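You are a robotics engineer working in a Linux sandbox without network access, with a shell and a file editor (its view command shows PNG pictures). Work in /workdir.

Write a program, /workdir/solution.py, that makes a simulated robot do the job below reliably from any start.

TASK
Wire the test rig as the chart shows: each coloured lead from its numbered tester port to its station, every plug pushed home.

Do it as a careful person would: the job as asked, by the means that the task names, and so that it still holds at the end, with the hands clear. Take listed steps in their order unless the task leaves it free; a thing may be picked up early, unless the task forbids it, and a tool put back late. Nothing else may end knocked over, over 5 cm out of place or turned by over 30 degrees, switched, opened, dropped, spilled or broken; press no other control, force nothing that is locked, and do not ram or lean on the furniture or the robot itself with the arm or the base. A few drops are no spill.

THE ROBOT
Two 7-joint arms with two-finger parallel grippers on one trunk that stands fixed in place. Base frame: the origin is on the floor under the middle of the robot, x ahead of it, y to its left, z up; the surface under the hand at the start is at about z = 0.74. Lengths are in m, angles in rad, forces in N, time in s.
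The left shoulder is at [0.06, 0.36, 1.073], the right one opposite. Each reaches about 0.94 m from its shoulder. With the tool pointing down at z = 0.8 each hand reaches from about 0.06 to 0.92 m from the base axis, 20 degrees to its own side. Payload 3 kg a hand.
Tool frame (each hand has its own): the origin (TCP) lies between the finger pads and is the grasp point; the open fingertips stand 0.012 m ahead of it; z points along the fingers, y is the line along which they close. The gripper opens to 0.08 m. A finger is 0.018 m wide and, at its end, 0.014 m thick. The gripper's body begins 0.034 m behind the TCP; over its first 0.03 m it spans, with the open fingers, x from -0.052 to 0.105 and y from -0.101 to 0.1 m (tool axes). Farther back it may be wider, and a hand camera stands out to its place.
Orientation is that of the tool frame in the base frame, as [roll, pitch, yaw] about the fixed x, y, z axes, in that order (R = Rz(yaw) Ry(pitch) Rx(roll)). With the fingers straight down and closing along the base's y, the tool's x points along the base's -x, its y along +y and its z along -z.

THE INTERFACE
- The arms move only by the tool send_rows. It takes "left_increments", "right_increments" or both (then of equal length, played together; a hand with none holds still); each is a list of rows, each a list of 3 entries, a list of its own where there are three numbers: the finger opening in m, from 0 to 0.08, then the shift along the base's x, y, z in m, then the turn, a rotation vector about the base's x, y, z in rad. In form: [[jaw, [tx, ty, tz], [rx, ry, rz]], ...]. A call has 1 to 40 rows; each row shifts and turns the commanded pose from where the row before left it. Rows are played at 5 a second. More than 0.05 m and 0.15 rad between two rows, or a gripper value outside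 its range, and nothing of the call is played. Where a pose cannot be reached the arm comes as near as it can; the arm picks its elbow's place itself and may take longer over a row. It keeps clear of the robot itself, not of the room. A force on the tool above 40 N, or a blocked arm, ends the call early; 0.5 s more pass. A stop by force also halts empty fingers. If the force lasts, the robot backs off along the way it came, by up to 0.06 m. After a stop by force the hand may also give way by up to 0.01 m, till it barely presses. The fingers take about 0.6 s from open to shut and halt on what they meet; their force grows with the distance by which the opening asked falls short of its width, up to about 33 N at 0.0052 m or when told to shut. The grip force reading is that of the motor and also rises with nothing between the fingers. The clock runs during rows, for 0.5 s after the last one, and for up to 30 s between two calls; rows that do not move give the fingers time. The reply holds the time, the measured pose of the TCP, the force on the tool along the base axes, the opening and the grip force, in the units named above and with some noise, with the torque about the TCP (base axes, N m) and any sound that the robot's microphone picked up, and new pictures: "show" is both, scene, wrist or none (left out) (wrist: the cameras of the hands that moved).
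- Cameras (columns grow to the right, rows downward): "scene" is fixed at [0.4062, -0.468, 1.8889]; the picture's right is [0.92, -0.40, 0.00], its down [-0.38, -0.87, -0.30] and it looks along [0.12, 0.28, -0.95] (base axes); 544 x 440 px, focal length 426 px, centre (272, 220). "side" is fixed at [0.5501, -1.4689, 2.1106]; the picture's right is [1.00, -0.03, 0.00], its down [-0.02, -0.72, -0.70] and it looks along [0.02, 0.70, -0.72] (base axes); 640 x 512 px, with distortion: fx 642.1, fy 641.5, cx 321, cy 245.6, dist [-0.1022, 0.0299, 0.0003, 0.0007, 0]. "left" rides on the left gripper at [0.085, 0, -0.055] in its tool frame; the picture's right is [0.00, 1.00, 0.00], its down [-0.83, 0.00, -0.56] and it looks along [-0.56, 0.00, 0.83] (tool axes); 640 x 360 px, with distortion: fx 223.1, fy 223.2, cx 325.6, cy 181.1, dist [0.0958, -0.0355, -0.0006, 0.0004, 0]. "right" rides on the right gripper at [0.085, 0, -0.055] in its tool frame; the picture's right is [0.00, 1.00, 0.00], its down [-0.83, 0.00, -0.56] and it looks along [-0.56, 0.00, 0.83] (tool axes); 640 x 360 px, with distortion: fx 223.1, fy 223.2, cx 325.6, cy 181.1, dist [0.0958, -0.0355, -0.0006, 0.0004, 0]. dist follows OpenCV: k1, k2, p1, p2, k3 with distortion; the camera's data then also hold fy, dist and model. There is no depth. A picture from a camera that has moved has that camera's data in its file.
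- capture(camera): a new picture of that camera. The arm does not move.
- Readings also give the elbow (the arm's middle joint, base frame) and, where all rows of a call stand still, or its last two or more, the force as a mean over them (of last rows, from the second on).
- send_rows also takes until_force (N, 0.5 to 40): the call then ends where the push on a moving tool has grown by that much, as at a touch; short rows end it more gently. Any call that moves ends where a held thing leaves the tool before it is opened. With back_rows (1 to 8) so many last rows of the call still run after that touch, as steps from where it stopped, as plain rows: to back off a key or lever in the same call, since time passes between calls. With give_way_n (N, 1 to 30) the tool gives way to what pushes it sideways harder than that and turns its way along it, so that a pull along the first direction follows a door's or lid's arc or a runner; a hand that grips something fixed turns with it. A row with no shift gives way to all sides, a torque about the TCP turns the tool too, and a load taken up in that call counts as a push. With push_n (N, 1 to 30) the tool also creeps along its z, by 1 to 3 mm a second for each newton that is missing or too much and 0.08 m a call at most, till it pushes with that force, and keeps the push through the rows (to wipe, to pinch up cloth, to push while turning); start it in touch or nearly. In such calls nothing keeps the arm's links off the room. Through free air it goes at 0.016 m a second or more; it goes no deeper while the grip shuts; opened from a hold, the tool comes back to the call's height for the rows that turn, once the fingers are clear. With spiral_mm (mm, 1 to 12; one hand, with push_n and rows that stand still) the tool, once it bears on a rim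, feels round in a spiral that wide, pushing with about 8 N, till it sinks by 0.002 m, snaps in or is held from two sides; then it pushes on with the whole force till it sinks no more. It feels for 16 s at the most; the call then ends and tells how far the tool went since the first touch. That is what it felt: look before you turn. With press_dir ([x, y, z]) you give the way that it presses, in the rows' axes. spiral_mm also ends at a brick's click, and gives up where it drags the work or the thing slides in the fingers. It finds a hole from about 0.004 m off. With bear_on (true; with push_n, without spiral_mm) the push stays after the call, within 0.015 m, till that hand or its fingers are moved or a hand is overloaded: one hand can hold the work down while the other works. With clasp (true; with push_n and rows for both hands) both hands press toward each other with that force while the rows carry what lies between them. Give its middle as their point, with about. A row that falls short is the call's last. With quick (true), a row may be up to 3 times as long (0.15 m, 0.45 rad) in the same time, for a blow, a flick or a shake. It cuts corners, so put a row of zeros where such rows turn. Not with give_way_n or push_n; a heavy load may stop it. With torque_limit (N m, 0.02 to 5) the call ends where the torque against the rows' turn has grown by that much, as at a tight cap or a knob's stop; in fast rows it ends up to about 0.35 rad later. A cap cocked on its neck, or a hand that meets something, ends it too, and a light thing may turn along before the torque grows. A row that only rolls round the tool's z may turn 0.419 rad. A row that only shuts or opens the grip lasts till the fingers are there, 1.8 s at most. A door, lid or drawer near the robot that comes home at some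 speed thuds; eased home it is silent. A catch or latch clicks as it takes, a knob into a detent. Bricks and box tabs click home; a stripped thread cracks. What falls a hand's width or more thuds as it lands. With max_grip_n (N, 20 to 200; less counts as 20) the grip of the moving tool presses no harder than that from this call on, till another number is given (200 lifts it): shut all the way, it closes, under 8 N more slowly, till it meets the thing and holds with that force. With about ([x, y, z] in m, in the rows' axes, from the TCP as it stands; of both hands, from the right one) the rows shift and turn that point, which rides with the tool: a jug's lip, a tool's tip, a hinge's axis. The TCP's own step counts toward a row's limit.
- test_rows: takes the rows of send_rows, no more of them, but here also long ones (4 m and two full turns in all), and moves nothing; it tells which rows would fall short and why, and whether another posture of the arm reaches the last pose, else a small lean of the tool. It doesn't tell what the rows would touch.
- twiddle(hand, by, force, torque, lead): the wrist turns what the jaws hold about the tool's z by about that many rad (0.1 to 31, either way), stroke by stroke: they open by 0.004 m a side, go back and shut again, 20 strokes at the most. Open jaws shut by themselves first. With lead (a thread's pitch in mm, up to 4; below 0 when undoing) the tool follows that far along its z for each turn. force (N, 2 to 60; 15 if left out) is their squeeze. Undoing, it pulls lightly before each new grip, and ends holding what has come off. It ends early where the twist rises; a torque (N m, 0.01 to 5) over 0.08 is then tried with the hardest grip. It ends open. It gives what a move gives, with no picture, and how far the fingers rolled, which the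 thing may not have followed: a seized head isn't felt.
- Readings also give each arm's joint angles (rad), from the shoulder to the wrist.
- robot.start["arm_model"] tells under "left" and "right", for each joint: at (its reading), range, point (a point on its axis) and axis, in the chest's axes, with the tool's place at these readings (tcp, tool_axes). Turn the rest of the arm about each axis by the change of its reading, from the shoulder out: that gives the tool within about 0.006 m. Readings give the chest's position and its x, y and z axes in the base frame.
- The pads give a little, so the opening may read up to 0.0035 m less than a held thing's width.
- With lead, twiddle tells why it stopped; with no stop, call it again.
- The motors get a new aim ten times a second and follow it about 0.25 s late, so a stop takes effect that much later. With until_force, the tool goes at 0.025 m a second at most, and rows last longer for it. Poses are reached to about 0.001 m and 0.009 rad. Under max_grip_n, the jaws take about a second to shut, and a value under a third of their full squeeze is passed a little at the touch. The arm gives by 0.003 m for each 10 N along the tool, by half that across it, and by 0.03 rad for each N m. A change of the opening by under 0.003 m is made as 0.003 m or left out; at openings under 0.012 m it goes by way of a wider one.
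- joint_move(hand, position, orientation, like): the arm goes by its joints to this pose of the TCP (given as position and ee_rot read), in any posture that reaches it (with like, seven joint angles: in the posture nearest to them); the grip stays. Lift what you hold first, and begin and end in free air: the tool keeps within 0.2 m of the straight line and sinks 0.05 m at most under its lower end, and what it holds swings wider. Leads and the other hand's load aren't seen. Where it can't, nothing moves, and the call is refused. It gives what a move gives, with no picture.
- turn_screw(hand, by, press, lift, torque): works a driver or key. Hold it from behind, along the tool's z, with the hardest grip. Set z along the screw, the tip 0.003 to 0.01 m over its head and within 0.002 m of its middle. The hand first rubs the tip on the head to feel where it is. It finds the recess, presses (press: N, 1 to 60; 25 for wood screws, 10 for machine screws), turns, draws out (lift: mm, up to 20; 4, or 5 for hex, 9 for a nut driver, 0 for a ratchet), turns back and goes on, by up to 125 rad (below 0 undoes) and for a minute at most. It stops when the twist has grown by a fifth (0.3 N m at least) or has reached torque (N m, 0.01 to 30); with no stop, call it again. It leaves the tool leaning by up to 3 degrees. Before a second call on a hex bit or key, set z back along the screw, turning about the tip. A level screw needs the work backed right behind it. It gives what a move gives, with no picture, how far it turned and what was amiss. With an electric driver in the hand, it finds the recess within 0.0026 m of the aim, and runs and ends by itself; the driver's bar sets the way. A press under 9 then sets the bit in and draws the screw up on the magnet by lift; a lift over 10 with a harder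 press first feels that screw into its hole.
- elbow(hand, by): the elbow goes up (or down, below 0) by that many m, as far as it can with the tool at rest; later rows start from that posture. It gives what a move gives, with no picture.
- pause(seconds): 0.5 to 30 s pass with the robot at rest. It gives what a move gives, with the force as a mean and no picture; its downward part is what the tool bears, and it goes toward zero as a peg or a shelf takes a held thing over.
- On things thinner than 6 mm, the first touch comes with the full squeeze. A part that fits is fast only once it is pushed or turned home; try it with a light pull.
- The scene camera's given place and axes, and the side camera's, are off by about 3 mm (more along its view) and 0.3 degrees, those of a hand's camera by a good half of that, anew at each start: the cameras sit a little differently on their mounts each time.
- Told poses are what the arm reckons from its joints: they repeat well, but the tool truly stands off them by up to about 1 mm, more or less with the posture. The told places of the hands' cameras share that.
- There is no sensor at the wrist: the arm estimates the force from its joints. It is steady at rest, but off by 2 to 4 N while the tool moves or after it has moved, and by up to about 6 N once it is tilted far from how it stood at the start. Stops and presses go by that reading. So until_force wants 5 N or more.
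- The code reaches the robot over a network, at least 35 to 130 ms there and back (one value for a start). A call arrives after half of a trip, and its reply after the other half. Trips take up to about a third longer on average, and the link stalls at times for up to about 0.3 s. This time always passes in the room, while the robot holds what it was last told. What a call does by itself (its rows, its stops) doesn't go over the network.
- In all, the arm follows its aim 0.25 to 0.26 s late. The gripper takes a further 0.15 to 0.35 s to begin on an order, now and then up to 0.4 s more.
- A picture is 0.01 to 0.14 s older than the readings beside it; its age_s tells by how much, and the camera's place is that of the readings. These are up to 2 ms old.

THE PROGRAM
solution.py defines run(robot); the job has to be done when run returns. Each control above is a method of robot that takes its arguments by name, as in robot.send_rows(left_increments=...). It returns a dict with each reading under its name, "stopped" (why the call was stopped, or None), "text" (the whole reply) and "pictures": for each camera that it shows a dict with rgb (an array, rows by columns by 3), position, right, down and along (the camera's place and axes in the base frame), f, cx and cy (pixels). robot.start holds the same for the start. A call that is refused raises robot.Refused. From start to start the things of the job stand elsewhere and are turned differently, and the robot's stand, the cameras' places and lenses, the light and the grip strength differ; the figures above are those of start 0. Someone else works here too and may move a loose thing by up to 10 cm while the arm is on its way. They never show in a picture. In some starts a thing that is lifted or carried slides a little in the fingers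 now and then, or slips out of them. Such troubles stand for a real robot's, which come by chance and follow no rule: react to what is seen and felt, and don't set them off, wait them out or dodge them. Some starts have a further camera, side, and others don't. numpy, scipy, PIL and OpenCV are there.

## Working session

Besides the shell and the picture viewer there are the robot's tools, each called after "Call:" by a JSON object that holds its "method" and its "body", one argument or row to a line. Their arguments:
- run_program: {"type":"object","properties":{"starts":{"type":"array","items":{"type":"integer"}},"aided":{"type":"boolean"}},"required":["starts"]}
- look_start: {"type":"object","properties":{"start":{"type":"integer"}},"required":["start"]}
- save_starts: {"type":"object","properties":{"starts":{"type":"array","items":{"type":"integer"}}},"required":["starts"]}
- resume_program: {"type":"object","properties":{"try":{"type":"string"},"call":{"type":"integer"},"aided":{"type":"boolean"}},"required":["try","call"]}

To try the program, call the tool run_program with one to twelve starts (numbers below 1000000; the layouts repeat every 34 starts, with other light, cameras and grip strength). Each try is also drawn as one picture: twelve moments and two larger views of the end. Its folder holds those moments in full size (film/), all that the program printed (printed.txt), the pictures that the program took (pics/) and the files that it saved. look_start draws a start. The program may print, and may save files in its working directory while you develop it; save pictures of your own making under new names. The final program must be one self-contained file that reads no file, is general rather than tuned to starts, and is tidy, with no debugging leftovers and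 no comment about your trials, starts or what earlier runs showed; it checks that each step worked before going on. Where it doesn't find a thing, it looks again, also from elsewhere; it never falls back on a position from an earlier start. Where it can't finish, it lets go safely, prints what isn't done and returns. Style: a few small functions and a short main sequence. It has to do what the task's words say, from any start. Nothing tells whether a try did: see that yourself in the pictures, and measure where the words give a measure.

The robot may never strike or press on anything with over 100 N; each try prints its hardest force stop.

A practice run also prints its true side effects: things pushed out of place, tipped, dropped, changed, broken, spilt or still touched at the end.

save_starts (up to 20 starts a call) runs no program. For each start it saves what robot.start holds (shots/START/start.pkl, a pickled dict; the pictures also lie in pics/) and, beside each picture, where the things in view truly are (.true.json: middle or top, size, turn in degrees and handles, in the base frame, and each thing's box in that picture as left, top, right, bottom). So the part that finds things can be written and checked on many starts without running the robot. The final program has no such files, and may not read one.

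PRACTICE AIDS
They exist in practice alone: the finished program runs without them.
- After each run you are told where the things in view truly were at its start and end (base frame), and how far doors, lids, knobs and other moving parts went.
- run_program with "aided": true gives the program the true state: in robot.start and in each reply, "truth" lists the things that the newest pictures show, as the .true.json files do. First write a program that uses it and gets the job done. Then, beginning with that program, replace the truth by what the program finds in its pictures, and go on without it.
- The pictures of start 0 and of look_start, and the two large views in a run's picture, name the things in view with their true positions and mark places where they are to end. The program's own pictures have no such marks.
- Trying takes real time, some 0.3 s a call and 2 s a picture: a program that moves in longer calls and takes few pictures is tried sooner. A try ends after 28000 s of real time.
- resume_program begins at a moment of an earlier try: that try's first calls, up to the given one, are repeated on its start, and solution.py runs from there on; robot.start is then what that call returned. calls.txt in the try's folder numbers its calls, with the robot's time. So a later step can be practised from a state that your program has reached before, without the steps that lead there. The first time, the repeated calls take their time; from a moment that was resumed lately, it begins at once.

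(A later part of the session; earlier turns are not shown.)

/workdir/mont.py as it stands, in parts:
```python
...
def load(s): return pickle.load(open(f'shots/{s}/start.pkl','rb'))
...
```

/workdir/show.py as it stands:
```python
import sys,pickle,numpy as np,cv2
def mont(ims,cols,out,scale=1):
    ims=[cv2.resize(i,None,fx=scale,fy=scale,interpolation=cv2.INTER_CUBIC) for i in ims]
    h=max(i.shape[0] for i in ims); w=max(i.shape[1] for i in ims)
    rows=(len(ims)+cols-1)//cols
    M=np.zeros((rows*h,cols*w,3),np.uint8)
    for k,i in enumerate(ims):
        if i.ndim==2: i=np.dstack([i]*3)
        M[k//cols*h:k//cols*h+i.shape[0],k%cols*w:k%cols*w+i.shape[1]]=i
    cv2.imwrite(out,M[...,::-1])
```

Call:
{"method": "run_program", "body": {
  "starts": [0,1,2,3,4,5,6,7,8,9,10,11],
  "aided": true
}}

```text
start 0: the program ran to its end; ended at 19 s after 9 calls; force stops 0; side effects: none; picture: runs/007_start0/film.png
truly, at the start (base frame, m): red lead middle [0.471, -0.27, 0.743]; red plug middle [0.481, -0.078, 0.747], turned 3.0 degrees; red plug middle [0.46, -0.461, 0.747], turned 171.0 degrees; white lead middle [0.53, -0.406, 0.743]; white plug middle [0.56, -0.217, 0.747], turned -5.0 degrees; white plug middle [0.499, -0.596, 0.747], turned 162.0 degrees; blue lead middle [0.589, 0.14, 0.743]; blue plug middle [0.586, 0.332, 0.747], turned 8.0 degrees; blue plug middle [0.591, -0.052, 0.747], turned 169.0 degrees; green lead middle [0.62, -0.454, 0.743]; green plug middle [0.626, -0.262, 0.747], turned 2.0 degrees; green plug middle [0.613, -0.645, 0.747], turned 170.0 degrees; orange lead middle [0.639, -0.35, 0.743]; orange plug middle [0.646, -0.159, 0.747], turned 1.0 degrees; orange plug middle [0.63, -0.542, 0.747],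 turned 170.0 degrees; yellow lead middle [0.502, 0.008, 0.743]
truly, at the end (base frame, m): red lead middle [0.471, -0.27, 0.743]; red plug middle [0.481, -0.078, 0.747], turned 3.0 degrees; red plug middle [0.46, -0.461, 0.747], turned 171.0 degrees; white lead middle [0.53, -0.406, 0.743]; white plug middle [0.56, -0.217, 0.747], turned -5.0 degrees; white plug middle [0.499, -0.596, 0.747], turned 162.0 degrees; blue lead middle [0.589, 0.14, 0.743]; blue plug middle [0.586, 0.332, 0.747], turned 8.0 degrees; blue plug middle [0.591, -0.052, 0.747], turned 169.0 degrees; green lead middle [0.62, -0.454, 0.743]; green plug middle [0.626, -0.262, 0.747], turned 2.0 degrees; green plug middle [0.613, -0.645, 0.747], turned 170.0 degrees; orange lead middle [0.639, -0.35, 0.743]; orange plug middle [0.646, -0.159, 0.747], turned 1.0 degrees; orange plug middle [0.63, -0.542, 0.747], turned 170.0 degrees; yellow lead middle [0.502, 0.008, 0.743]
[0.4503, 0.2205, 1.0001] [0.4503, -0.38, 0.9996] [0.229, -0.307, 0.115, 2.599, 0.047, 0.85, 0.307] [-0.024, -0.379, -0.026, 2.669, -0.012, 0.853, -0.042] None
[0.4195, 0.2497, 0.9201] [0.4196, -0.4003, 0.92] [0.208, -0.101, 0.059, 2.581, 0.103, 0.955, 0.194] [-0.051, -0.14, -0.051, 2.623, -0.045, 0.951, -0.068] None
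[0.6193, 0.2499, 0.9201] [0.6196, -0.4001, 0.9205] [0.159, 0.407, 0.021, 1.873, 0.049, 1.161, 0.154] [-0.037, 0.382, -0.033, 1.908, -0.009, 1.15, -0.063] None
[0.6203, 0.0809, 0.9206] [0.6211, -0.2493, 0.9203] [0.333, 0.557, 0.112, 1.637, 0.072, 1.225, 0.403] [0.12, 0.412, 0.065, 1.864, 0.031, 1.161, 0.168] None
[0.4213, 0.0796, 0.9194] [0.42, -0.2507, 0.9192] [0.4, 0.094, 0.206, 2.347, 0.185, 0.956, 0.482] [0.155, -0.099, 0.112, 2.583, 0.108, 0.951, 0.188] None
[0.5787, 0.0995, 0.9005] [0.5803, -0.2996, 0.9002] [0.525, 0.272, -0.093, 2.313, -0.63, 0.237, 1.035] [0.131, 0.152, -0.065, 2.552, -0.36, 0.044, 0.422] None
[0.6503, 0.1001, 1.08] [0.6497, -0.2195, 1.0804] [0.496, 0.089, -0.075, 2.119, -0.56, 0.438, 0.873] [0.232, -0.028, -0.012, 2.292, -0.417, 0.312, 0.583] None
[0.3004, 0.5002, 1.0988] [0.3003, -0.6498, 1.0997] [0.131, -1.077, -0.522, 2.744, -0.459, 1.421, -0.065] [-0.141, -0.703, -0.639, 2.519, -0.407, 1.246, -0.518] None

start 1: the program ran to its end; ended at 19 s after 9 calls; force stops 0; side effects: none; picture: runs/007_start1/film.png
truly, at the start (base frame, m): red lead middle [0.527, -0.241, 0.743]; red plug middle [0.484, -0.055, 0.747], turned 19.0 degrees; red plug middle [0.57, -0.428, 0.747], turned -173.0 degrees; white lead middle [0.717, -0.203, 0.743]; white plug middle [0.706, -0.012, 0.747], turned 15.0 degrees; white plug middle [0.74, -0.394, 0.747], turned 174.0 degrees; blue lead middle [0.617, 0.15, 0.743]; blue plug middle [0.608, 0.341, 0.747], turned 9.0 degrees; blue plug middle [0.624, -0.042, 0.747], turned 170.0 degrees; green lead middle [0.646, -0.31, 0.743]; green plug middle [0.645, -0.119, 0.747], turned 4.0 degrees; green plug middle [0.646, -0.502, 0.747], turned 172.0 degrees; orange lead middle [0.729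, -0.388, 0.744]; orange plug middle [0.724, -0.196, 0.747], turned 3.0 degrees; orange plug middle [0.741, -0.58, 0.747], turned 177.0 degrees; yellow lead middle [0.518, 0.124, 0.743]
truly, at the end (base frame, m): red lead middle [0.527, -0.241, 0.743]; red plug middle [0.484, -0.055, 0.747], turned 19.0 degrees; red plug middle [0.57, -0.428, 0.747], turned -173.0 degrees; white lead middle [0.717, -0.203, 0.743]; white plug middle [0.706, -0.012, 0.747], turned 15.0 degrees; white plug middle [0.74, -0.394, 0.747], turned 174.0 degrees; blue lead middle [0.617, 0.15, 0.743]; blue plug middle [0.608, 0.341, 0.747], turned 9.0 degrees; blue plug middle [0.624, -0.042, 0.747], turned 170.0 degrees; green lead middle [0.646, -0.31, 0.743]; green plug middle [0.645, -0.119, 0.747], turned 4.0 degrees; green plug middle [0.646, -0.502, 0.747], turned 172.0 degrees; orange lead middle [0.729, -0.388, 0.744]; orange plug middle [0.724, -0.196, 0.747], turned 3.0 degrees; orange plug middle [0.741, -0.58, 0.747], turned 177.0 degrees; yellow lead middle [0.518, 0.124, 0.743]
[0.4508, 0.2202, 1.0001] [0.4506, -0.3801, 0.9999] [0.22, -0.305, 0.124, 2.595, 0.049, 0.848, 0.305] [0.016, -0.38, -0.07, 2.667, -0.035, 0.855, -0.024] None
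[0.4197, 0.2491, 0.9202] [0.4186, -0.3997, 0.9207] [0.201, -0.103, 0.07, 2.583, 0.103, 0.953, 0.194] [-0.005, -0.143, -0.096, 2.625, -0.049, 0.956, -0.065] None
[0.6193, 0.2503, 0.9208] [0.6202, -0.4003, 0.92] [0.152, 0.407, 0.028, 1.869, 0.047, 1.164, 0.161] [0.005, 0.387, -0.077, 1.904, 0.005, 1.15, -0.072] None
[0.6211, 0.0805, 0.919] [0.6205, -0.25, 0.9203] [0.328, 0.562, 0.119, 1.632, 0.068, 1.225, 0.407] [0.157, 0.412, 0.023, 1.864, 0.051, 1.166, 0.154] None
[0.42, 0.0786, 0.9199] [0.4201, -0.2498, 0.9193] [0.394, 0.094, 0.215, 2.347, 0.185, 0.962, 0.485] [0.197, -0.101, 0.07, 2.583, 0.106, 0.948, 0.192] None
[0.5802, 0.1, 0.8999] [0.5802, -0.3002, 0.9] [0.522, 0.276, -0.093, 2.307, -0.651, 0.239, 1.045] [0.178, 0.154, -0.112, 2.555, -0.344, 0.035, 0.41] None
[0.65, 0.1008, 1.0803] [0.6505, -0.2207, 1.0801] [0.483, 0.086, -0.065, 2.121, -0.56, 0.436, 0.874] [0.272, -0.026, -0.052, 2.29, -0.394, 0.314, 0.562] None
[0.3004, 0.4998, 1.0987] [0.2998, -0.6492, 1.0998] [0.112, -1.061, -0.51, 2.74, -0.435, 1.415, -0.089] [-0.099, -0.724, -0.668, 2.519, -0.44, 1.258, -0.492] None

start 2: the program ran to its end; ended at 16 s after 9 calls; force stops 0; side effects: none; picture: runs/007_start2/film.png
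truly, at the start (base frame, m): red lead middle [0.533, -0.266, 0.743]; red plug middle [0.496, -0.078, 0.747], turned 17.0 degrees; red plug middle [0.569, -0.455, 0.747], turned -175.0 degrees; white lead middle [0.612, -0.351, 0.743]; white plug middle [0.604, -0.159, 0.747], turned 6.0 degrees; white plug middle [0.619, -0.543, 0.747], turned 174.0 degrees; blue lead middle [0.632, 0.233, 0.743]; blue plug middle [0.637, 0.424, 0.747], turned 5.0 degrees; blue plug middle [0.625, 0.041, 0.747], turned 166.0 degrees; green lead middle [0.692, -0.326, 0.743]; green plug middle [0.648, -0.139, 0.747], turned 7.0 degrees; green plug middle [0.737, -0.512, 0.747], turned -159.0 degrees; orange lead middle [0.704, -0.301, 0.748]; orange plug middle [0.702, -0.11, 0.747], turned -180.0 degrees; orange plug middle [0.707, -0.492, 0.747], turned -3.0 degrees; yellow lead middle [0.537, 0.169, 0.744]
truly, at the end (base frame, m): red lead middle [0.533, -0.266, 0.743]; red plug middle [0.496, -0.078, 0.747], turned 17.0 degrees; red plug middle [0.569, -0.455, 0.747], turned -175.0 degrees; white lead middle [0.612, -0.351, 0.743]; white plug middle [0.604, -0.159, 0.747], turned 6.0 degrees; white plug middle [0.619, -0.543, 0.747], turned 174.0 degrees; blue lead middle [0.632, 0.233, 0.743]; blue plug middle [0.637, 0.424, 0.747], turned 5.0 degrees; blue plug middle [0.625, 0.041, 0.747], turned 166.0 degrees; green lead middle [0.692, -0.326, 0.743]; green plug middle [0.648, -0.139, 0.747], turned 7.0 degrees; green plug middle [0.737, -0.512, 0.747], turned -159.0 degrees; orange lead middle [0.704, -0.301, 0.748]; orange plug middle [0.702, -0.11, 0.747], turned -180.0 degrees; orange plug middle [0.707, -0.492, 0.747], turned -3.0 degrees; yellow lead middle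 [0.537, 0.169, 0.744]
[0.4496, 0.2203, 1.0002] [0.4505, -0.38, 1.0] [0.288, -0.309, 0.056, 2.602, 0.024, 0.845, 0.325] [-0.021, -0.382, -0.03, 2.669, -0.014, 0.853, -0.042] None
[0.4195, 0.2501, 0.9204] [0.4194, -0.4001, 0.9204] [0.271, -0.099, -0.002, 2.58, 0.089, 0.958, 0.204] [-0.047, -0.138, -0.052, 2.621, -0.049, 0.958, -0.065] None
[0.6205, 0.2507, 0.9197] [0.6201, -0.3997, 0.9202] [0.208, 0.414, -0.035, 1.862, 0.077, 1.166, 0.14] [-0.033, 0.387, -0.035, 1.902, -0.012, 1.154, -0.063] None
[0.6196, 0.0783, 0.9198] [0.6196, -0.2503, 0.9197] [0.38, 0.553, 0.063, 1.641, 0.093, 1.218, 0.389] [0.12, 0.407, 0.061, 1.873, 0.037, 1.155, 0.169] None
[0.421, 0.0804, 0.9201] [0.4208, -0.2506, 0.9199] [0.452, 0.093, 0.152, 2.347, 0.194, 0.963, 0.478] [0.154, -0.101, 0.11, 2.58, 0.113, 0.953, 0.182] None
[0.5798, 0.1006, 0.899] [0.5796, -0.2993, 0.9003] [0.578, 0.278, -0.147, 2.314, -0.613, 0.229, 1.023] [0.14, 0.152, -0.082, 2.552, -0.421, 0.04, 0.48] None
[0.649, 0.0999, 1.0813] [0.6498, -0.2196, 1.0795] [0.545, 0.084, -0.122, 2.121, -0.545, 0.442, 0.86] [0.223, -0.026, 0.0, 2.285, -0.4, 0.328, 0.562] None
[0.3005, 0.4999, 1.0982] [0.2994, -0.6498, 1.1005] [0.175, -1.096, -0.553, 2.738, -0.483, 1.438, -0.035] [-0.15, -0.702, -0.63, 2.52, -0.403, 1.243, -0.527] None

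start 3: the program ran to its end; ended at 18 s after 9 calls; force stops 0; side effects: none; picture: runs/007_start3/film.png
truly, at the start (base frame, m): red lead middle [0.438, -0.212, 0.743]; red plug middle [0.448, -0.02, 0.747], turned 2.0 degrees; red plug middle [0.426, -0.403, 0.747], turned 171.0 degrees; white lead middle [0.54, -0.259, 0.743]; white plug middle [0.564, -0.069, 0.747], turned -3.0 degrees; white plug middle [0.515, -0.45, 0.747], turned 164.0 degrees; blue lead middle [0.69, 0.215, 0.743]; blue plug middle [0.682, 0.406, 0.747], turned 8.0 degrees; blue plug middle [0.696, 0.023, 0.747], turned 175.0 degrees; green lead middle [0.706, -0.336, 0.743]; green plug middle [0.683, -0.146, 0.747], turned 11.0 degrees; green plug middle [0.728, -0.527, 0.747], turned 178.0 degrees; orange lead middle [0.6, -0.153, 0.743]; orange plug middle [0.569, 0.036, 0.747], turned 13.0 degrees; orange plug middle [0.63, -0.343, 0.747], turned -178.0 degrees; yellow lead middle [0.477, 0.274, 0.743]
truly, at the end (base frame, m): red lead middle [0.438, -0.212, 0.743]; red plug middle [0.448, -0.02, 0.747], turned 2.0 degrees; red plug middle [0.426, -0.403, 0.747], turned 171.0 degrees; white lead middle [0.54, -0.259, 0.743]; white plug middle [0.564, -0.069, 0.747], turned -3.0 degrees; white plug middle [0.515, -0.45, 0.747], turned 164.0 degrees; blue lead middle [0.69, 0.215, 0.743]; blue plug middle [0.682, 0.406, 0.747], turned 8.0 degrees; blue plug middle [0.696, 0.023, 0.747], turned 175.0 degrees; green lead middle [0.706, -0.336, 0.743]; green plug middle [0.683, -0.146, 0.747], turned 11.0 degrees; green plug middle [0.728, -0.527, 0.747], turned 178.0 degrees; orange lead middle [0.6, -0.153, 0.743]; orange plug middle [0.569,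 0.036, 0.747], turned 13.0 degrees; orange plug middle [0.63, -0.343, 0.747], turned -178.0 degrees; yellow lead middle [0.477, 0.274, 0.743]
[0.4498, 0.2206, 0.9996] [0.4492, -0.3797, 0.9997] [0.145, -0.311, 0.201, 2.599, 0.08, 0.848, 0.284] [0.065, -0.387, -0.119, 2.672, -0.056, 0.853, -0.01] None
[0.4202, 0.2494, 0.9207] [0.4202, -0.4007, 0.9202] [0.12, -0.103, 0.147, 2.58, 0.113, 0.953, 0.183] [0.045, -0.133, -0.148, 2.615, -0.059, 0.96, -0.058] None
[0.62, 0.2498, 0.9198] [0.6204, -0.4002, 0.9199] [0.087, 0.412, 0.099, 1.868, 0.017, 1.161, 0.173] [0.045, 0.389, -0.12, 1.902, 0.026, 1.154, -0.089] None
[0.6209, 0.0804, 0.921] [0.6206, -0.2502, 0.9201] [0.276, 0.562, 0.182, 1.634, 0.033, 1.225, 0.426] [0.197, 0.41, -0.021, 1.866, 0.068, 1.162, 0.148] None
[0.4198, 0.0802, 0.9194] [0.4208, -0.2501, 0.9204] [0.326, 0.093, 0.281, 2.351, 0.178, 0.958, 0.485] [0.241, -0.099, 0.024, 2.58, 0.098, 0.953, 0.199] None
[0.5804, 0.0993, 0.9006] [0.58, -0.3002, 0.9] [0.454, 0.274, -0.024, 2.302, -0.677, 0.253, 1.065] [0.209, 0.152, -0.134, 2.557, -0.307, 0.037, 0.382] None
[0.6495, 0.0994, 1.0793] [0.6488, -0.2199, 1.0789] [0.424, 0.089, 0.0, 2.119, -0.578, 0.442, 0.888] [0.326, -0.028, -0.106, 2.293, -0.435, 0.311, 0.597] None
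[0.2997, 0.5003, 1.1007] [0.3011, -0.6502, 1.1] [0.073, -1.045, -0.478, 2.74, -0.414, 1.407, -0.11] [-0.054, -0.738, -0.7, 2.51, -0.466, 1.274, -0.466] None

start 4: the program ran to its end; ended at 18 s after 9 calls; force stops 0; side effects: none; picture: runs/007_start4/film.png
truly, at the start (base frame, m): red lead middle [0.476, -0.18, 0.743]; red plug middle [0.493, 0.011, 0.747], turned 0.0 degrees; red plug middle [0.457, -0.371, 0.747], turned 169.0 degrees; white lead middle [0.711, -0.338, 0.743]; white plug middle [0.727, -0.146, 0.747], turned -1.0 degrees; white plug middle [0.694, -0.529, 0.747], turned 167.0 degrees; blue lead middle [0.555, 0.174, 0.743]; blue plug middle [0.488, 0.354, 0.747], turned -158.0 degrees; blue plug middle [0.61, -0.009, 0.747], turned -158.0 degrees; green lead middle [0.662, -0.206, 0.743]; green plug middle [0.655, -0.014, 0.747], turned 6.0 degrees; green plug middle [0.667, -0.397, 0.747], turned 173.0 degrees; orange lead middle [0.741, -0.273, 0.743]; orange plug middle [0.733, -0.081, 0.747], turned 6.0 degrees; orange plug middle [0.748, -0.464, 0.747], turned 175.0 degrees; yellow lead middle [0.566, 0.27, 0.743]
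truly, at the end (base frame, m): red lead middle [0.476, -0.18, 0.743]; red plug middle [0.493, 0.011, 0.747], turned 0.0 degrees; red plug middle [0.457, -0.371, 0.747], turned 169.0 degrees; white lead middle [0.711, -0.338, 0.743]; white plug middle [0.727, -0.146, 0.747], turned -1.0 degrees; white plug middle [0.694, -0.529, 0.747], turned 167.0 degrees; blue lead middle [0.555, 0.174, 0.743]; blue plug middle [0.488, 0.354, 0.747], turned -158.0 degrees; blue plug middle [0.61, -0.009, 0.747], turned -158.0 degrees; green lead middle [0.662, -0.206, 0.743]; green plug middle [0.655, -0.014, 0.747], turned 6.0 degrees; green plug middle [0.667, -0.397, 0.747], turned 173.0 degrees; orange lead middle [0.741, -0.273, 0.743]; orange plug middle [0.733, -0.081, 0.747], turned 6.0 degrees; orange plug middle [0.748, -0.464, 0.747], turned 175.0 degrees; yellow lead middle [0.566, 0.27, 0.743]
[0.4505, 0.2203, 1.0005] [0.4505, -0.3805, 0.9998] [0.188, -0.309, 0.155, 2.597, 0.063, 0.85, 0.295] [0.054, -0.38, -0.108, 2.665, -0.054, 0.857, -0.012] None
[0.4192, 0.2502, 0.9206] [0.4198, -0.3993, 0.9203] [0.166, -0.103, 0.099, 2.581, 0.112, 0.956, 0.183] [0.038, -0.136, -0.138, 2.62, -0.056, 0.958, -0.058] None
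[0.6196, 0.2493, 0.9202] [0.6188, -0.4001, 0.9196] [0.129, 0.407, 0.056, 1.873, 0.033, 1.157, 0.171] [0.038, 0.384, -0.113, 1.911, 0.023, 1.147, -0.087] None
[0.6209, 0.0805, 0.9193] [0.6201, -0.2504, 0.9206] [0.307, 0.56, 0.145, 1.639, 0.051, 1.218, 0.415] [0.19, 0.407, -0.014, 1.871, 0.065, 1.159, 0.148] None
[0.4196, 0.0802, 0.9196] [0.4207, -0.2496, 0.9189] [0.367, 0.094, 0.241, 2.347, 0.18, 0.965, 0.487] [0.234, -0.098, 0.033, 2.581, 0.099, 0.948, 0.197] None
[0.5797, 0.0997, 0.8998] [0.5792, -0.2995, 0.9003] [0.492, 0.274, -0.065, 2.309, -0.656, 0.239, 1.052] [0.183, 0.15, -0.108, 2.557, -0.305, 0.047, 0.379] None
[0.6505, 0.1002, 1.0801] [0.6501, -0.2197, 1.0797] [0.459, 0.089, -0.037, 2.117, -0.569, 0.442, 0.874] [0.309, -0.026, -0.089, 2.288, -0.426, 0.319, 0.595] None
[0.2992, 0.5012, 1.0989] [0.2992, -0.6501, 1.1003] [0.098, -1.061, -0.499, 2.744, -0.436, 1.412, -0.087] [-0.056, -0.752, -0.703, 2.517, -0.473, 1.271, -0.468] None

start 5: the program ran to its end; ended at 18 s after 9 calls; force stops 0; side effects: none; picture: runs/007_start5/film.png
truly, at the start (base frame, m): red lead middle [0.425, -0.291, 0.743]; red plug middle [0.375, -0.106, 0.747], turned 21.0 degrees; red plug middle [0.475, -0.476, 0.747], turned -171.0 degrees; white lead middle [0.52, -0.357, 0.743]; white plug middle [0.484, -0.168, 0.747], turned 15.0 degrees; white plug middle [0.554, -0.545, 0.747], turned -178.0 degrees; blue lead middle [0.636, 0.231, 0.743]; blue plug middle [0.694, 0.414, 0.747], turned -11.0 degrees; blue plug middle [0.577, 0.049, 0.747], turned 150.0 degrees; green lead middle [0.571, -0.349, 0.743]; green plug middle [0.533, -0.161, 0.747], turned 15.0 degrees; green plug middle [0.606, -0.538, 0.747], turned -177.0 degrees; orange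 lead middle [0.676, -0.398, 0.743]; orange plug middle [0.647, -0.209, 0.747], turned 12.0 degrees; orange plug middle [0.704, -0.588, 0.747], turned -179.0 degrees; yellow lead middle [0.425, 0.035, 0.743]
truly, at the end (base frame, m): red lead middle [0.425, -0.291, 0.743]; red plug middle [0.375, -0.106, 0.747], turned 21.0 degrees; red plug middle [0.475, -0.476, 0.747], turned -171.0 degrees; white lead middle [0.52, -0.357, 0.743]; white plug middle [0.484, -0.168, 0.747], turned 15.0 degrees; white plug middle [0.554, -0.545, 0.747], turned -178.0 degrees; blue lead middle [0.636, 0.231, 0.743]; blue plug middle [0.694, 0.414, 0.747], turned -11.0 degrees; blue plug middle [0.577, 0.049, 0.747], turned 150.0 degrees; green lead middle [0.571, -0.349, 0.743]; green plug middle [0.533, -0.161, 0.747], turned 15.0 degrees; green plug middle [0.606, -0.538, 0.747], turned -177.0 degrees; orange lead middle [0.676, -0.398, 0.743]; orange plug middle [0.647, -0.209, 0.747], turned 12.0 degrees; orange plug middle [0.704, -0.588, 0.747], turned -179.0 degrees; yellow lead middle [0.425, 0.035, 0.743]
[0.4502, 0.2194, 1.0002] [0.4508, -0.3794, 1.0] [0.278, -0.305, 0.068, 2.597, 0.026, 0.85, 0.325] [-0.021, -0.379, -0.03, 2.667, -0.016, 0.853, -0.038] None
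[0.4196, 0.2499, 0.9207] [0.4192, -0.4002, 0.9195] [0.26, -0.103, 0.007, 2.581, 0.096, 0.953, 0.199] [-0.045, -0.136, -0.054, 2.623, -0.047, 0.953, -0.066] None
[0.6193, 0.2501, 0.9203] [0.6195, -0.4014, 0.9208] [0.202, 0.407, -0.026, 1.873, 0.068, 1.161, 0.145] [-0.033, 0.382, -0.038, 1.908, -0.007, 1.15, -0.066] None
[0.6205, 0.0805, 0.9185] [0.621, -0.2493, 0.9204] [0.37, 0.559, 0.07, 1.635, 0.093, 1.223, 0.391] [0.124, 0.41, 0.059, 1.866, 0.033, 1.161, 0.166] None
[0.421, 0.0805, 0.9207] [0.4201, -0.2498, 0.9198] [0.445, 0.091, 0.161, 2.346, 0.188, 0.963, 0.478] [0.161, -0.101, 0.106, 2.581, 0.108, 0.951, 0.188] None
[0.5793, 0.0994, 0.8998] [0.5789, -0.3008, 0.8995] [0.565, 0.276, -0.134, 2.314, -0.614, 0.223, 1.016] [0.141, 0.152, -0.077, 2.559, -0.34, 0.037, 0.401] None
[0.6503, 0.0995, 1.0802] [0.6501, -0.2197, 1.0798] [0.538, 0.089, -0.115, 2.115, -0.546, 0.445, 0.866] [0.243, -0.024, -0.019, 2.285, -0.403, 0.328, 0.571] None
[0.3004, 0.5005, 1.0989] [0.3006, -0.6489, 1.1005] [0.169, -1.094, -0.546, 2.738, -0.482, 1.438, -0.035] [-0.14, -0.707, -0.637, 2.522, -0.408, 1.243, -0.517] None

start 6: the program ran to its end; ended at 16 s after 9 calls; force stops 0; side effects: none; picture: runs/007_start6/film.png
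truly, at the start (base frame, m): red lead middle [0.617, -0.469, 0.743]; red plug middle [0.625, -0.277, 0.747], turned 9.0 degrees; red plug middle [0.633, -0.661, 0.747], turned 173.0 degrees; white lead middle [0.621, -0.421, 0.746]; white plug middle [0.676, -0.237, 0.747], turned -13.0 degrees; white plug middle [0.584, -0.609, 0.747], turned 165.0 degrees; blue lead middle [0.526, 0.151, 0.743]; blue plug middle [0.47, 0.335, 0.747], turned 13.0 degrees; blue plug middle [0.58, -0.033, 0.747], turned -162.0 degrees; green lead middle [0.657, -0.253, 0.743]; green plug middle [0.693, -0.065, 0.747], turned -8.0 degrees; green plug middle [0.619, -0.441, 0.747], turned -7.0 degrees; orange lead middle [0.66, -0.328, 0.744]; orange plug middle [0.674, -0.136, 0.747], turned -172.0 degrees; orange plug middle [0.661, -0.519, 0.747], turned 177.0 degrees; yellow lead middle [0.518, 0.111, 0.744]
truly, at the end (base frame, m): red lead middle [0.617, -0.469, 0.743]; red plug middle [0.625, -0.277, 0.747], turned 9.0 degrees; red plug middle [0.633, -0.661, 0.747], turned 173.0 degrees; white lead middle [0.621, -0.421, 0.746]; white plug middle [0.676, -0.237, 0.747], turned -13.0 degrees; white plug middle [0.584, -0.609, 0.747], turned 165.0 degrees; blue lead middle [0.526, 0.151, 0.743]; blue plug middle [0.47, 0.335, 0.747], turned 13.0 degrees; blue plug middle [0.58, -0.033, 0.747], turned -162.0 degrees; green lead middle [0.657, -0.253, 0.743]; green plug middle [0.693, -0.065, 0.747], turned -8.0 degrees; green plug middle [0.619, -0.441, 0.747], turned -7.0 degrees; orange lead middle [0.66, -0.328, 0.744]; orange plug middle [0.674, -0.136, 0.747], turned -172.0 degrees; orange plug middle [0.661, -0.519, 0.747], turned 177.0 degrees; yellow lead middle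 [0.518, 0.111, 0.744]
[0.4496, 0.2204, 0.9999] [0.4495, -0.3791, 0.9995] [0.284, -0.307, 0.059, 2.601, 0.024, 0.846, 0.325] [-0.052, -0.384, 0.003, 2.672, 0.003, 0.853, -0.052] None
[0.4202, 0.2498, 0.9206] [0.4206, -0.4004, 0.9201] [0.267, -0.103, 0.002, 2.581, 0.091, 0.955, 0.202] [-0.082, -0.134, -0.017, 2.618, -0.04, 0.958, -0.073] None
[0.6208, 0.2497, 0.9202] [0.6196, -0.3998, 0.9209] [0.206, 0.412, -0.03, 1.864, 0.072, 1.162, 0.141] [-0.063, 0.386, -0.003, 1.902, -0.021, 1.155, -0.056] None
[0.6194, 0.0801, 0.9202] [0.6207, -0.2501, 0.9196] [0.374, 0.552, 0.066, 1.642, 0.096, 1.22, 0.393] [0.096, 0.412, 0.091, 1.868, 0.017, 1.159, 0.175] None
[0.4212, 0.0805, 0.9195] [0.4207, -0.2509, 0.9196] [0.449, 0.093, 0.157, 2.346, 0.19, 0.962, 0.473] [0.127, -0.098, 0.14, 2.578, 0.11, 0.955, 0.185] None
[0.5782, 0.1001, 0.9002] [0.5791, -0.2993, 0.8999] [0.574, 0.272, -0.141, 2.316, -0.621, 0.234, 1.031] [0.101, 0.15, -0.037, 2.555, -0.367, 0.042, 0.433] None
[0.6507, 0.1003, 1.0813] [0.6498, -0.2195, 1.0802] [0.536, 0.089, -0.115, 2.114, -0.541, 0.445, 0.857] [0.202, -0.026, 0.019, 2.29, -0.415, 0.318, 0.579] None
[0.3003, 0.4992, 1.0989] [0.2995, -0.6502, 1.0996] [0.169, -1.098, -0.546, 2.74, -0.48, 1.438, -0.042] [-0.155, -0.7, -0.63, 2.522, -0.4, 1.237, -0.532] None

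start 7: the program ran to its end; ended at 19 s after 9 calls; force stops 0; side effects: none; picture: runs/007_start7/film.png
truly, at the start (base frame, m): red lead middle [0.393, -0.17, 0.743]; red plug middle [0.421, 0.02, 0.747], turned -3.0 degrees; red plug middle [0.365, -0.36, 0.747], turned 166.0 degrees; white lead middle [0.633, -0.385, 0.745]; white plug middle [0.687, -0.202, 0.747], turned 157.0 degrees; white plug middle [0.592, -0.571, 0.747], turned -15.0 degrees; blue lead middle [0.7, 0.296, 0.743]; blue plug middle [0.735, 0.484, 0.747], turned -6.0 degrees; blue plug middle [0.669, 0.106, 0.747], turned 21.0 degrees; green lead middle [0.629, -0.223, 0.746]; green plug middle [0.579, -0.04, 0.747], turned 17.0 degrees; green plug middle [0.681, -0.406, 0.747], turned -152.0 degrees; orange lead middle [0.637, -0.315, 0.745]; orange plug middle [0.641, -0.126, 0.747], turned -180.0 degrees; orange plug middle [0.639, -0.506, 0.747], turned 0.0 degrees; yellow lead middle [0.519, 0.13, 0.743]
truly, at the end (base frame, m): red lead middle [0.393, -0.17, 0.743]; red plug middle [0.421, 0.02, 0.747], turned -3.0 degrees; red plug middle [0.365, -0.36, 0.747], turned 166.0 degrees; white lead middle [0.633, -0.385, 0.745]; white plug middle [0.687, -0.202, 0.747], turned 157.0 degrees; white plug middle [0.592, -0.571, 0.747], turned -15.0 degrees; blue lead middle [0.7, 0.296, 0.743]; blue plug middle [0.735, 0.484, 0.747], turned -6.0 degrees; blue plug middle [0.669, 0.106, 0.747], turned 21.0 degrees; green lead middle [0.629, -0.223, 0.746]; green plug middle [0.579, -0.04, 0.747], turned 17.0 degrees; green plug middle [0.681, -0.406, 0.747], turned -152.0 degrees; orange lead middle [0.637, -0.315, 0.745]; orange plug middle [0.641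, -0.126, 0.747], turned -180.0 degrees; orange plug middle [0.639, -0.506, 0.747], turned 0.0 degrees; yellow lead middle [0.519, 0.13, 0.743]
[0.4489, 0.2199, 0.9993] [0.45, -0.3796, 0.999] [0.251, -0.309, 0.094, 2.604, 0.038, 0.843, 0.316] [0.01, -0.384, -0.061, 2.672, -0.031, 0.85, -0.028] None
[0.4198, 0.2502, 0.9202] [0.4198, -0.4002, 0.9214] [0.23, -0.098, 0.037, 2.576, 0.098, 0.962, 0.195] [-0.012, -0.14, -0.089, 2.618, -0.049, 0.962, -0.066] None
[0.6196, 0.2496, 0.922] [0.619, -0.4003, 0.9196] [0.178, 0.403, 0.002, 1.873, 0.059, 1.157, 0.152] [-0.003, 0.387, -0.068, 1.906, 0.009, 1.154, -0.07] None
[0.6214, 0.0812, 0.9192] [0.6209, -0.2498, 0.9205] [0.349, 0.559, 0.093, 1.635, 0.077, 1.223, 0.398] [0.152, 0.408, 0.03, 1.868, 0.04, 1.157, 0.159] None
[0.4203, 0.08, 0.9194] [0.4202, -0.25, 0.9195] [0.421, 0.093, 0.187, 2.349, 0.183, 0.958, 0.483] [0.19, -0.098, 0.077, 2.58, 0.105, 0.953, 0.19] None
[0.5789, 0.0989, 0.9003] [0.5801, -0.2994, 0.9005] [0.541, 0.274, -0.106, 2.313, -0.613, 0.236, 1.021] [0.159, 0.15, -0.087, 2.552, -0.328, 0.051, 0.403] None
[0.6492, 0.1, 1.0805] [0.6504, -0.2202, 1.08] [0.511, 0.086, -0.089, 2.119, -0.543, 0.442, 0.857] [0.257, -0.026, -0.038, 2.29, -0.421, 0.311, 0.583] None
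[0.3011, 0.5012, 1.0997] [0.299, -0.6507, 1.0988] [0.136, -1.072, -0.522, 2.737, -0.463, 1.424, -0.058] [-0.103, -0.719, -0.667, 2.519, -0.44, 1.258, -0.494] None

start 8: the program ran to its end; ended at 16 s after 9 calls; force stops 0; side effects: none; picture: runs/007_start8/film.png
truly, at the start (base frame, m): red lead middle [0.487, -0.289, 0.744]; red plug middle [0.456, -0.1, 0.747], turned 10.0 degrees; red plug middle [0.52, -0.477, 0.747], turned -170.0 degrees; white lead middle [0.491, -0.295, 0.743]; white plug middle [0.52, -0.105, 0.747], turned 144.0 degrees; white plug middle [0.459, -0.484, 0.747], turned 149.0 degrees; blue lead middle [0.652, 0.256, 0.743]; blue plug middle [0.644, 0.447, 0.747], turned 9.0 degrees; blue plug middle [0.659, 0.064, 0.747], turned 170.0 degrees; green lead middle [0.643, -0.248, 0.743]; green plug middle [0.687, -0.062, 0.747], turned -10.0 degrees; green plug middle [0.598, -0.434, 0.747], turned 162.0 degrees; orange lead middle [0.64, -0.279, 0.744]; orange plug middle [0.587, -0.095, 0.747], turned 18.0 degrees; orange plug middle [0.69, -0.464, 0.747], turned -166.0 degrees; yellow lead middle [0.485, 0.183, 0.743]
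truly, at the end (base frame, m): red lead middle [0.487, -0.289, 0.744]; red plug middle [0.456, -0.1, 0.747], turned 10.0 degrees; red plug middle [0.52, -0.477, 0.747], turned -170.0 degrees; white lead middle [0.491, -0.295, 0.743]; white plug middle [0.52, -0.105, 0.747], turned 144.0 degrees; white plug middle [0.459, -0.484, 0.747], turned 149.0 degrees; blue lead middle [0.652, 0.256, 0.743]; blue plug middle [0.644, 0.447, 0.747], turned 9.0 degrees; blue plug middle [0.659, 0.064, 0.747], turned 170.0 degrees; green lead middle [0.643, -0.248, 0.743]; green plug middle [0.687, -0.062, 0.747], turned -10.0 degrees; green plug middle [0.598, -0.434, 0.747], turned 162.0 degrees; orange lead middle [0.64, -0.279, 0.744]; orange plug middle [0.587, -0.095, 0.747], turned 18.0 degrees; orange plug middle [0.69, -0.464, 0.747], turned -166.0 degrees; yellow lead middle [0.485, 0.183, 0.743]
[0.4496, 0.2206, 0.9996] [0.4501, -0.3791, 1.0] [0.351, -0.307, -0.009, 2.602, 0.0, 0.845, 0.342] [0.003, -0.384, -0.056, 2.67, -0.024, 0.853, -0.035] None
[0.4207, 0.2503, 0.9204] [0.4196, -0.4011, 0.9194] [0.335, -0.099, -0.072, 2.578, 0.094, 0.956, 0.204] [-0.023, -0.136, -0.08, 2.621, -0.049, 0.956, -0.061] None
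[0.6195, 0.2481, 0.921] [0.6202, -0.4001, 0.921] [0.271, 0.407, -0.094, 1.871, 0.087, 1.159, 0.126] [-0.012, 0.384, -0.058, 1.904, 0.0, 1.15, -0.072] None
[0.6198, 0.0814, 0.9193] [0.6207, -0.2499, 0.9197] [0.421, 0.552, 0.009, 1.646, 0.124, 1.218, 0.365] [0.143, 0.41, 0.04, 1.869, 0.04, 1.157, 0.157] None
[0.4196, 0.0806, 0.9192] [0.4197, -0.2499, 0.9199] [0.51, 0.089, 0.098, 2.353, 0.201, 0.96, 0.469] [0.18, -0.103, 0.087, 2.583, 0.106, 0.953, 0.192] None
[0.5797, 0.0991, 0.9002] [0.5802, -0.2994, 0.9004] [0.661, 0.279, -0.222, 2.316, -0.517, 0.225, 0.949] [0.131, 0.152, -0.058, 2.552, -0.316, 0.051, 0.38] None
[0.6511, 0.0997, 1.0804] [0.6505, -0.2203, 1.0797] [0.648, 0.091, -0.229, 2.119, -0.529, 0.429, 0.852] [0.251, -0.024, -0.031, 2.286, -0.426, 0.319, 0.595] None
[0.2994, 0.5003, 1.0988] [0.2995, -0.6503, 1.1] [0.215, -1.122, -0.574, 2.737, -0.517, 1.463, 0.002] [-0.12, -0.714, -0.658, 2.517, -0.421, 1.253, -0.51] None

start 9: the program ran to its end; ended at 16 s after 9 calls; force stops 0; side effects: none; picture: runs/007_start9/film.png
truly, at the start (base frame, m): red lead middle [0.555, -0.288, 0.743]; red plug middle [0.564, -0.097, 0.747], turned 3.0 degrees; red plug middle [0.545, -0.48, 0.747], turned 171.0 degrees; white lead middle [0.531, -0.193, 0.743]; white plug middle [0.529, -0.001, 0.747], turned 4.0 degrees; white plug middle [0.53, -0.384, 0.747], turned 172.0 degrees; blue lead middle [0.56, 0.167, 0.743]; blue plug middle [0.546, 0.359, 0.747], turned 11.0 degrees; blue plug middle [0.573, -0.024, 0.747], turned 172.0 degrees; green lead middle [0.621, -0.251, 0.743]; green plug middle [0.64, -0.061, 0.747], turned -2.0 degrees; green plug middle [0.599, -0.442, 0.747], turned 165.0 degrees; orange lead middle [0.683, -0.217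, 0.743]; orange plug middle [0.676, -0.025, 0.747], turned 5.0 degrees; orange plug middle [0.689, -0.409, 0.747], turned 175.0 degrees; yellow lead middle [0.45, 0.133, 0.743]
truly, at the end (base frame, m): red lead middle [0.555, -0.288, 0.743]; red plug middle [0.564, -0.097, 0.747], turned 3.0 degrees; red plug middle [0.545, -0.48, 0.747], turned 171.0 degrees; white lead middle [0.531, -0.193, 0.743]; white plug middle [0.529, -0.001, 0.747], turned 4.0 degrees; white plug middle [0.53, -0.384, 0.747], turned 172.0 degrees; blue lead middle [0.56, 0.167, 0.743]; blue plug middle [0.546, 0.359, 0.747], turned 11.0 degrees; blue plug middle [0.573, -0.024, 0.747], turned 172.0 degrees; green lead middle [0.621, -0.251, 0.743]; green plug middle [0.64, -0.061, 0.747], turned -2.0 degrees; green plug middle [0.599, -0.442, 0.747], turned 165.0 degrees; orange lead middle [0.683, -0.217, 0.743]; orange plug middle [0.676, -0.025, 0.747], turned 5.0 degrees; orange plug middle [0.689, -0.409, 0.747], turned 175.0 degrees; yellow lead middle [0.45, 0.133, 0.743]
[0.4501, 0.2207, 0.9995] [0.4496, -0.3804, 0.9996] [0.209, -0.309, 0.136, 2.601, 0.054, 0.846, 0.304] [0.094, -0.387, -0.15, 2.672, -0.07, 0.853, -0.003] None
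[0.4194, 0.2496, 0.9216] [0.4203, -0.3995, 0.921] [0.188, -0.105, 0.079, 2.581, 0.112, 0.956, 0.183] [0.079, -0.136, -0.178, 2.615, -0.065, 0.963, -0.047] None
[0.6207, 0.2502, 0.9196] [0.62, -0.3993, 0.9199] [0.145, 0.415, 0.038, 1.859, 0.035, 1.168, 0.164] [0.075, 0.391, -0.15, 1.902, 0.035, 1.152, -0.089] None
[0.6191, 0.0792, 0.9194] [0.6195, -0.2507, 0.9196] [0.321, 0.557, 0.129, 1.642, 0.063, 1.218, 0.412] [0.223, 0.408, -0.049, 1.871, 0.072, 1.159, 0.134] None
[0.4213, 0.0806, 0.9195] [0.4212, -0.25, 0.9198] [0.38, 0.093, 0.223, 2.349, 0.185, 0.956, 0.482] [0.265, -0.098, -0.002, 2.58, 0.099, 0.951, 0.192] None
[0.5797, 0.1001, 0.9012] [0.5795, -0.2986, 0.9006] [0.504, 0.272, -0.073, 2.306, -0.654, 0.25, 1.044] [0.229, 0.152, -0.147, 2.557, -0.281, 0.044, 0.365] None
[0.6497, 0.0996, 1.0792] [0.65, -0.2222, 1.0794] [0.473, 0.089, -0.051, 2.119, -0.562, 0.442, 0.883] [0.346, -0.026, -0.129, 2.292, -0.412, 0.311, 0.569] None
[0.3008, 0.5004, 1.1011] [0.3002, -0.6496, 1.1004] [0.12, -1.066, -0.51, 2.737, -0.445, 1.422, -0.075] [-0.035, -0.756, -0.712, 2.512, -0.487, 1.281, -0.449] None

start 10: the program ran to its end; ended at 16 s after 9 calls; force stops 0; side effects: none; picture: runs/007_start10/film.png
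truly, at the start (base frame, m): red lead middle [0.468, -0.161, 0.743]; red plug middle [0.44, 0.029, 0.747], turned 14.0 degrees; red plug middle [0.526, -0.345, 0.747], turned -168.0 degrees; white lead middle [0.513, -0.234, 0.743]; white plug middle [0.468, -0.047, 0.747], turned 17.0 degrees; white plug middle [0.557, -0.42, 0.747], turned -172.0 degrees; blue lead middle [0.508, 0.137, 0.743]; blue plug middle [0.484, 0.328, 0.747], turned 14.0 degrees; blue plug middle [0.53, -0.053, 0.747], turned 175.0 degrees; green lead middle [0.583, -0.312, 0.743]; green plug middle [0.587, -0.121, 0.747], turned 2.0 degrees; green plug middle [0.578, -0.504, 0.747], turned 173.0 degrees; orange lead middle [0.633, -0.231, 0.743]; orange plug middle [0.58, -0.046, 0.747], turned 19.0 degrees; orange plug middle [0.684, -0.416, 0.747], turned -170.0 degrees; yellow lead middle [0.406, 0.088, 0.743]
truly, at the end (base frame, m): red lead middle [0.468, -0.161, 0.743]; red plug middle [0.44, 0.029, 0.747], turned 14.0 degrees; red plug middle [0.526, -0.345, 0.747], turned -168.0 degrees; white lead middle [0.513, -0.234, 0.743]; white plug middle [0.468, -0.047, 0.747], turned 17.0 degrees; white plug middle [0.557, -0.42, 0.747], turned -172.0 degrees; blue lead middle [0.508, 0.137, 0.743]; blue plug middle [0.484, 0.328, 0.747], turned 14.0 degrees; blue plug middle [0.53, -0.053, 0.747], turned 175.0 degrees; green lead middle [0.583, -0.312, 0.743]; green plug middle [0.587, -0.121, 0.747], turned 2.0 degrees; green plug middle [0.578, -0.504, 0.747], turned 173.0 degrees; orange lead middle [0.633, -0.231, 0.743]; orange plug middle [0.58, -0.046, 0.747], turned 19.0 degrees; orange plug middle [0.684, -0.416, 0.747], turned -170.0 degrees; yellow lead middle [0.406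, 0.088, 0.743]
[0.4499, 0.2203, 0.9995] [0.4505, -0.3804, 0.999] [0.227, -0.309, 0.117, 2.602, 0.049, 0.843, 0.307] [-0.005, -0.379, -0.049, 2.669, -0.021, 0.853, -0.037] None
[0.4194, 0.2496, 0.9207] [0.4193, -0.3994, 0.9212] [0.206, -0.099, 0.063, 2.576, 0.101, 0.962, 0.195] [-0.028, -0.14, -0.072, 2.62, -0.044, 0.96, -0.07] None
[0.6198, 0.2494, 0.9205] [0.6199, -0.3998, 0.92] [0.157, 0.408, 0.024, 1.869, 0.047, 1.161, 0.154] [-0.016, 0.382, -0.052, 1.909, -0.002, 1.145, -0.068] None
[0.6204, 0.0804, 0.9195] [0.6202, -0.2507, 0.9204] [0.333, 0.555, 0.113, 1.644, 0.07, 1.211, 0.412] [0.14, 0.408, 0.044, 1.869, 0.033, 1.161, 0.166] None
[0.4199, 0.0809, 0.9198] [0.4199, -0.2506, 0.9188] [0.398, 0.087, 0.208, 2.354, 0.185, 0.956, 0.487] [0.175, -0.098, 0.091, 2.581, 0.11, 0.953, 0.188] None
[0.5804, 0.0989, 0.9002] [0.5807, -0.2992, 0.9006] [0.515, 0.276, -0.08, 2.304, -0.623, 0.25, 1.021] [0.145, 0.152, -0.08, 2.55, -0.368, 0.042, 0.435] None
[0.6503, 0.1, 1.0806] [0.6496, -0.2201, 1.081] [0.485, 0.089, -0.063, 2.114, -0.559, 0.445, 0.866] [0.237, -0.028, -0.016, 2.29, -0.407, 0.318, 0.565] None
[0.3, 0.5004, 1.0993] [0.3002, -0.6498, 1.0993] [0.117, -1.063, -0.511, 2.738, -0.44, 1.421, -0.075] [-0.136, -0.696, -0.641, 2.513, -0.41, 1.253, -0.517] None

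start 11: the program ran to its end; ended at 17 s after 9 calls; force stops 0; side effects: none; picture: runs/007_start11/film.png
truly, at the start (base frame, m): red lead middle [0.411, -0.268, 0.743]; red plug middle [0.434, -0.078, 0.747], turned -4.0 degrees; red plug middle [0.386, -0.458, 0.747], turned 168.0 degrees; white lead middle [0.619, -0.471, 0.743]; white plug middle [0.567, -0.288, 0.747], turned -69.0 degrees; white plug middle [0.665, -0.656, 0.747], turned -148.0 degrees; blue lead middle [0.576, 0.108, 0.743]; blue plug middle [0.583, 0.3, 0.747], turned 5.0 degrees; blue plug middle [0.568, -0.084, 0.747], turned 166.0 degrees; green lead middle [0.646, -0.404, 0.744]; green plug middle [0.681, -0.217, 0.747], turned -26.0 degrees; green plug middle [0.598, -0.588, 0.747], turned -116.0 degrees; orange lead middle [0.578, -0.374, 0.743]; orange plug middle [0.623, -0.187, 0.747], turned 156.0 degrees; orange plug middle [0.532, -0.56, 0.747], turned 30.0 degrees; yellow lead middle [0.435, 0.005, 0.743]
truly, at the end (base frame, m): red lead middle [0.411, -0.268, 0.743]; red plug middle [0.434, -0.078, 0.747], turned -4.0 degrees; red plug middle [0.386, -0.458, 0.747], turned 168.0 degrees; white lead middle [0.619, -0.471, 0.743]; white plug middle [0.567, -0.288, 0.747], turned -69.0 degrees; white plug middle [0.665, -0.656, 0.747], turned -148.0 degrees; blue lead middle [0.576, 0.108, 0.743]; blue plug middle [0.583, 0.3, 0.747], turned 5.0 degrees; blue plug middle [0.568, -0.084, 0.747], turned 166.0 degrees; green lead middle [0.646, -0.404, 0.744]; green plug middle [0.681, -0.217, 0.747], turned -26.0 degrees; green plug middle [0.598, -0.588, 0.747], turned -116.0 degrees; orange lead middle [0.578, -0.374, 0.743]; orange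 plug middle [0.623, -0.187, 0.747], turned 156.0 degrees; orange plug middle [0.532, -0.56, 0.747], turned 30.0 degrees; yellow lead middle [0.435, 0.005, 0.743]
[0.4496, 0.2207, 0.9996] [0.4499, -0.3797, 0.9996] [0.391, -0.305, -0.051, 2.599, -0.014, 0.848, 0.353] [-0.065, -0.38, 0.014, 2.669, 0.007, 0.855, -0.058] None
[0.4206, 0.2499, 0.9202] [0.4197, -0.4002, 0.9203] [0.377, -0.103, -0.11, 2.585, 0.077, 0.946, 0.211] [-0.094, -0.136, -0.007, 2.62, -0.035, 0.955, -0.073] None
[0.6202, 0.2495, 0.9202] [0.6209, -0.4004, 0.9204] [0.298, 0.415, -0.131, 1.861, 0.108, 1.173, 0.117] [-0.073, 0.387, 0.007, 1.901, -0.023, 1.152, -0.051] None
[0.6199, 0.0799, 0.92] [0.6195, -0.25, 0.919] [0.478, 0.555, -0.059, 1.637, 0.162, 1.229, 0.344] [0.087, 0.408, 0.101, 1.874, 0.016, 1.152, 0.18] None
[0.4207, 0.0801, 0.9203] [0.4213, -0.2494, 0.9202] [0.581, 0.087, 0.024, 2.351, 0.208, 0.958, 0.469] [0.117, -0.098, 0.15, 2.574, 0.113, 0.96, 0.178] None
[0.5791, 0.0999, 0.9007] [0.5784, -0.3005, 0.9] [0.682, 0.276, -0.243, 2.323, -0.522, 0.22, 0.955] [0.103, 0.15, -0.047, 2.557, -0.405, 0.038, 0.459] None
[0.6497, 0.0995, 1.0801] [0.6497, -0.2188, 1.0807] [0.667, 0.089, -0.246, 2.119, -0.529, 0.436, 0.85] [0.19, -0.026, 0.033, 2.286, -0.407, 0.321, 0.571] None
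[0.3013, 0.5001, 1.0995] [0.3004, -0.6511, 1.0994] [0.253, -1.133, -0.597, 2.726, -0.534, 1.478, 0.024] [-0.188, -0.677, -0.6, 2.52, -0.382, 1.229, -0.546] None
```

```bash
cd /workdir; ls runs; cat runs/*_start3/printed.txt; python3 - <<'E'
from show import *; from geo import *
import glob
L=pickle.load(open(sorted(glob.glob('runs/*_start9/log.pkl'))[-1],'rb'))
mont([l[1]['rgb'][::-1,::-1] for l in L[:16]],4,'v/a.png',.75)
E
```

```text
003_start0
004_start0
005_start0
006_start0
007_start0
007_start1
007_start10
007_start11
007_start2
007_start3
007_start4
007_start5
007_start6
007_start7
007_start8
007_start9
[0.4498, 0.2206, 0.9996] [0.4492, -0.3797, 0.9997] [0.145, -0.311, 0.201, 2.599, 0.08, 0.848, 0.284] [0.065, -0.387, -0.119, 2.672, -0.056, 0.853, -0.01] None
[0.4202, 0.2494, 0.9207] [0.4202, -0.4007, 0.9202] [0.12, -0.103, 0.147, 2.58, 0.113, 0.953, 0.183] [0.045, -0.133, -0.148, 2.615, -0.059, 0.96, -0.058] None
[0.62, 0.2498, 0.9198] [0.6204, -0.4002, 0.9199] [0.087, 0.412, 0.099, 1.868, 0.017, 1.161, 0.173] [0.045, 0.389, -0.12, 1.902, 0.026, 1.154, -0.089] None
[0.6209, 0.0804, 0.921] [0.6206, -0.2502, 0.9201] [0.276, 0.562, 0.182, 1.634, 0.033, 1.225, 0.426] [0.197, 0.41, -0.021, 1.866, 0.068, 1.162, 0.148] None
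[0.4198, 0.0802, 0.9194] [0.4208, -0.2501, 0.9204] [0.326, 0.093, 0.281, 2.351, 0.178, 0.958, 0.485] [0.241, -0.099, 0.024, 2.58, 0.098, 0.953, 0.199] None
[0.5804, 0.0993, 0.9006] [0.58, -0.3002, 0.9] [0.454, 0.274, -0.024, 2.302, -0.677, 0.253, 1.065] [0.209, 0.152, -0.134, 2.557, -0.307, 0.037, 0.382] None
[0.6495, 0.0994, 1.0793] [0.6488, -0.2199, 1.0789] [0.424, 0.089, 0.0, 2.119, -0.578, 0.442, 0.888] [0.326, -0.028, -0.106, 2.293, -0.435, 0.311, 0.597] None
[0.2997, 0.5003, 1.1007] [0.3011, -0.6502, 1.1] [0.073, -1.045, -0.478, 2.74, -0.414, 1.407, -0.11] [-0.054, -0.738, -0.7, 2.51, -0.466, 1.274, -0.466] None
```

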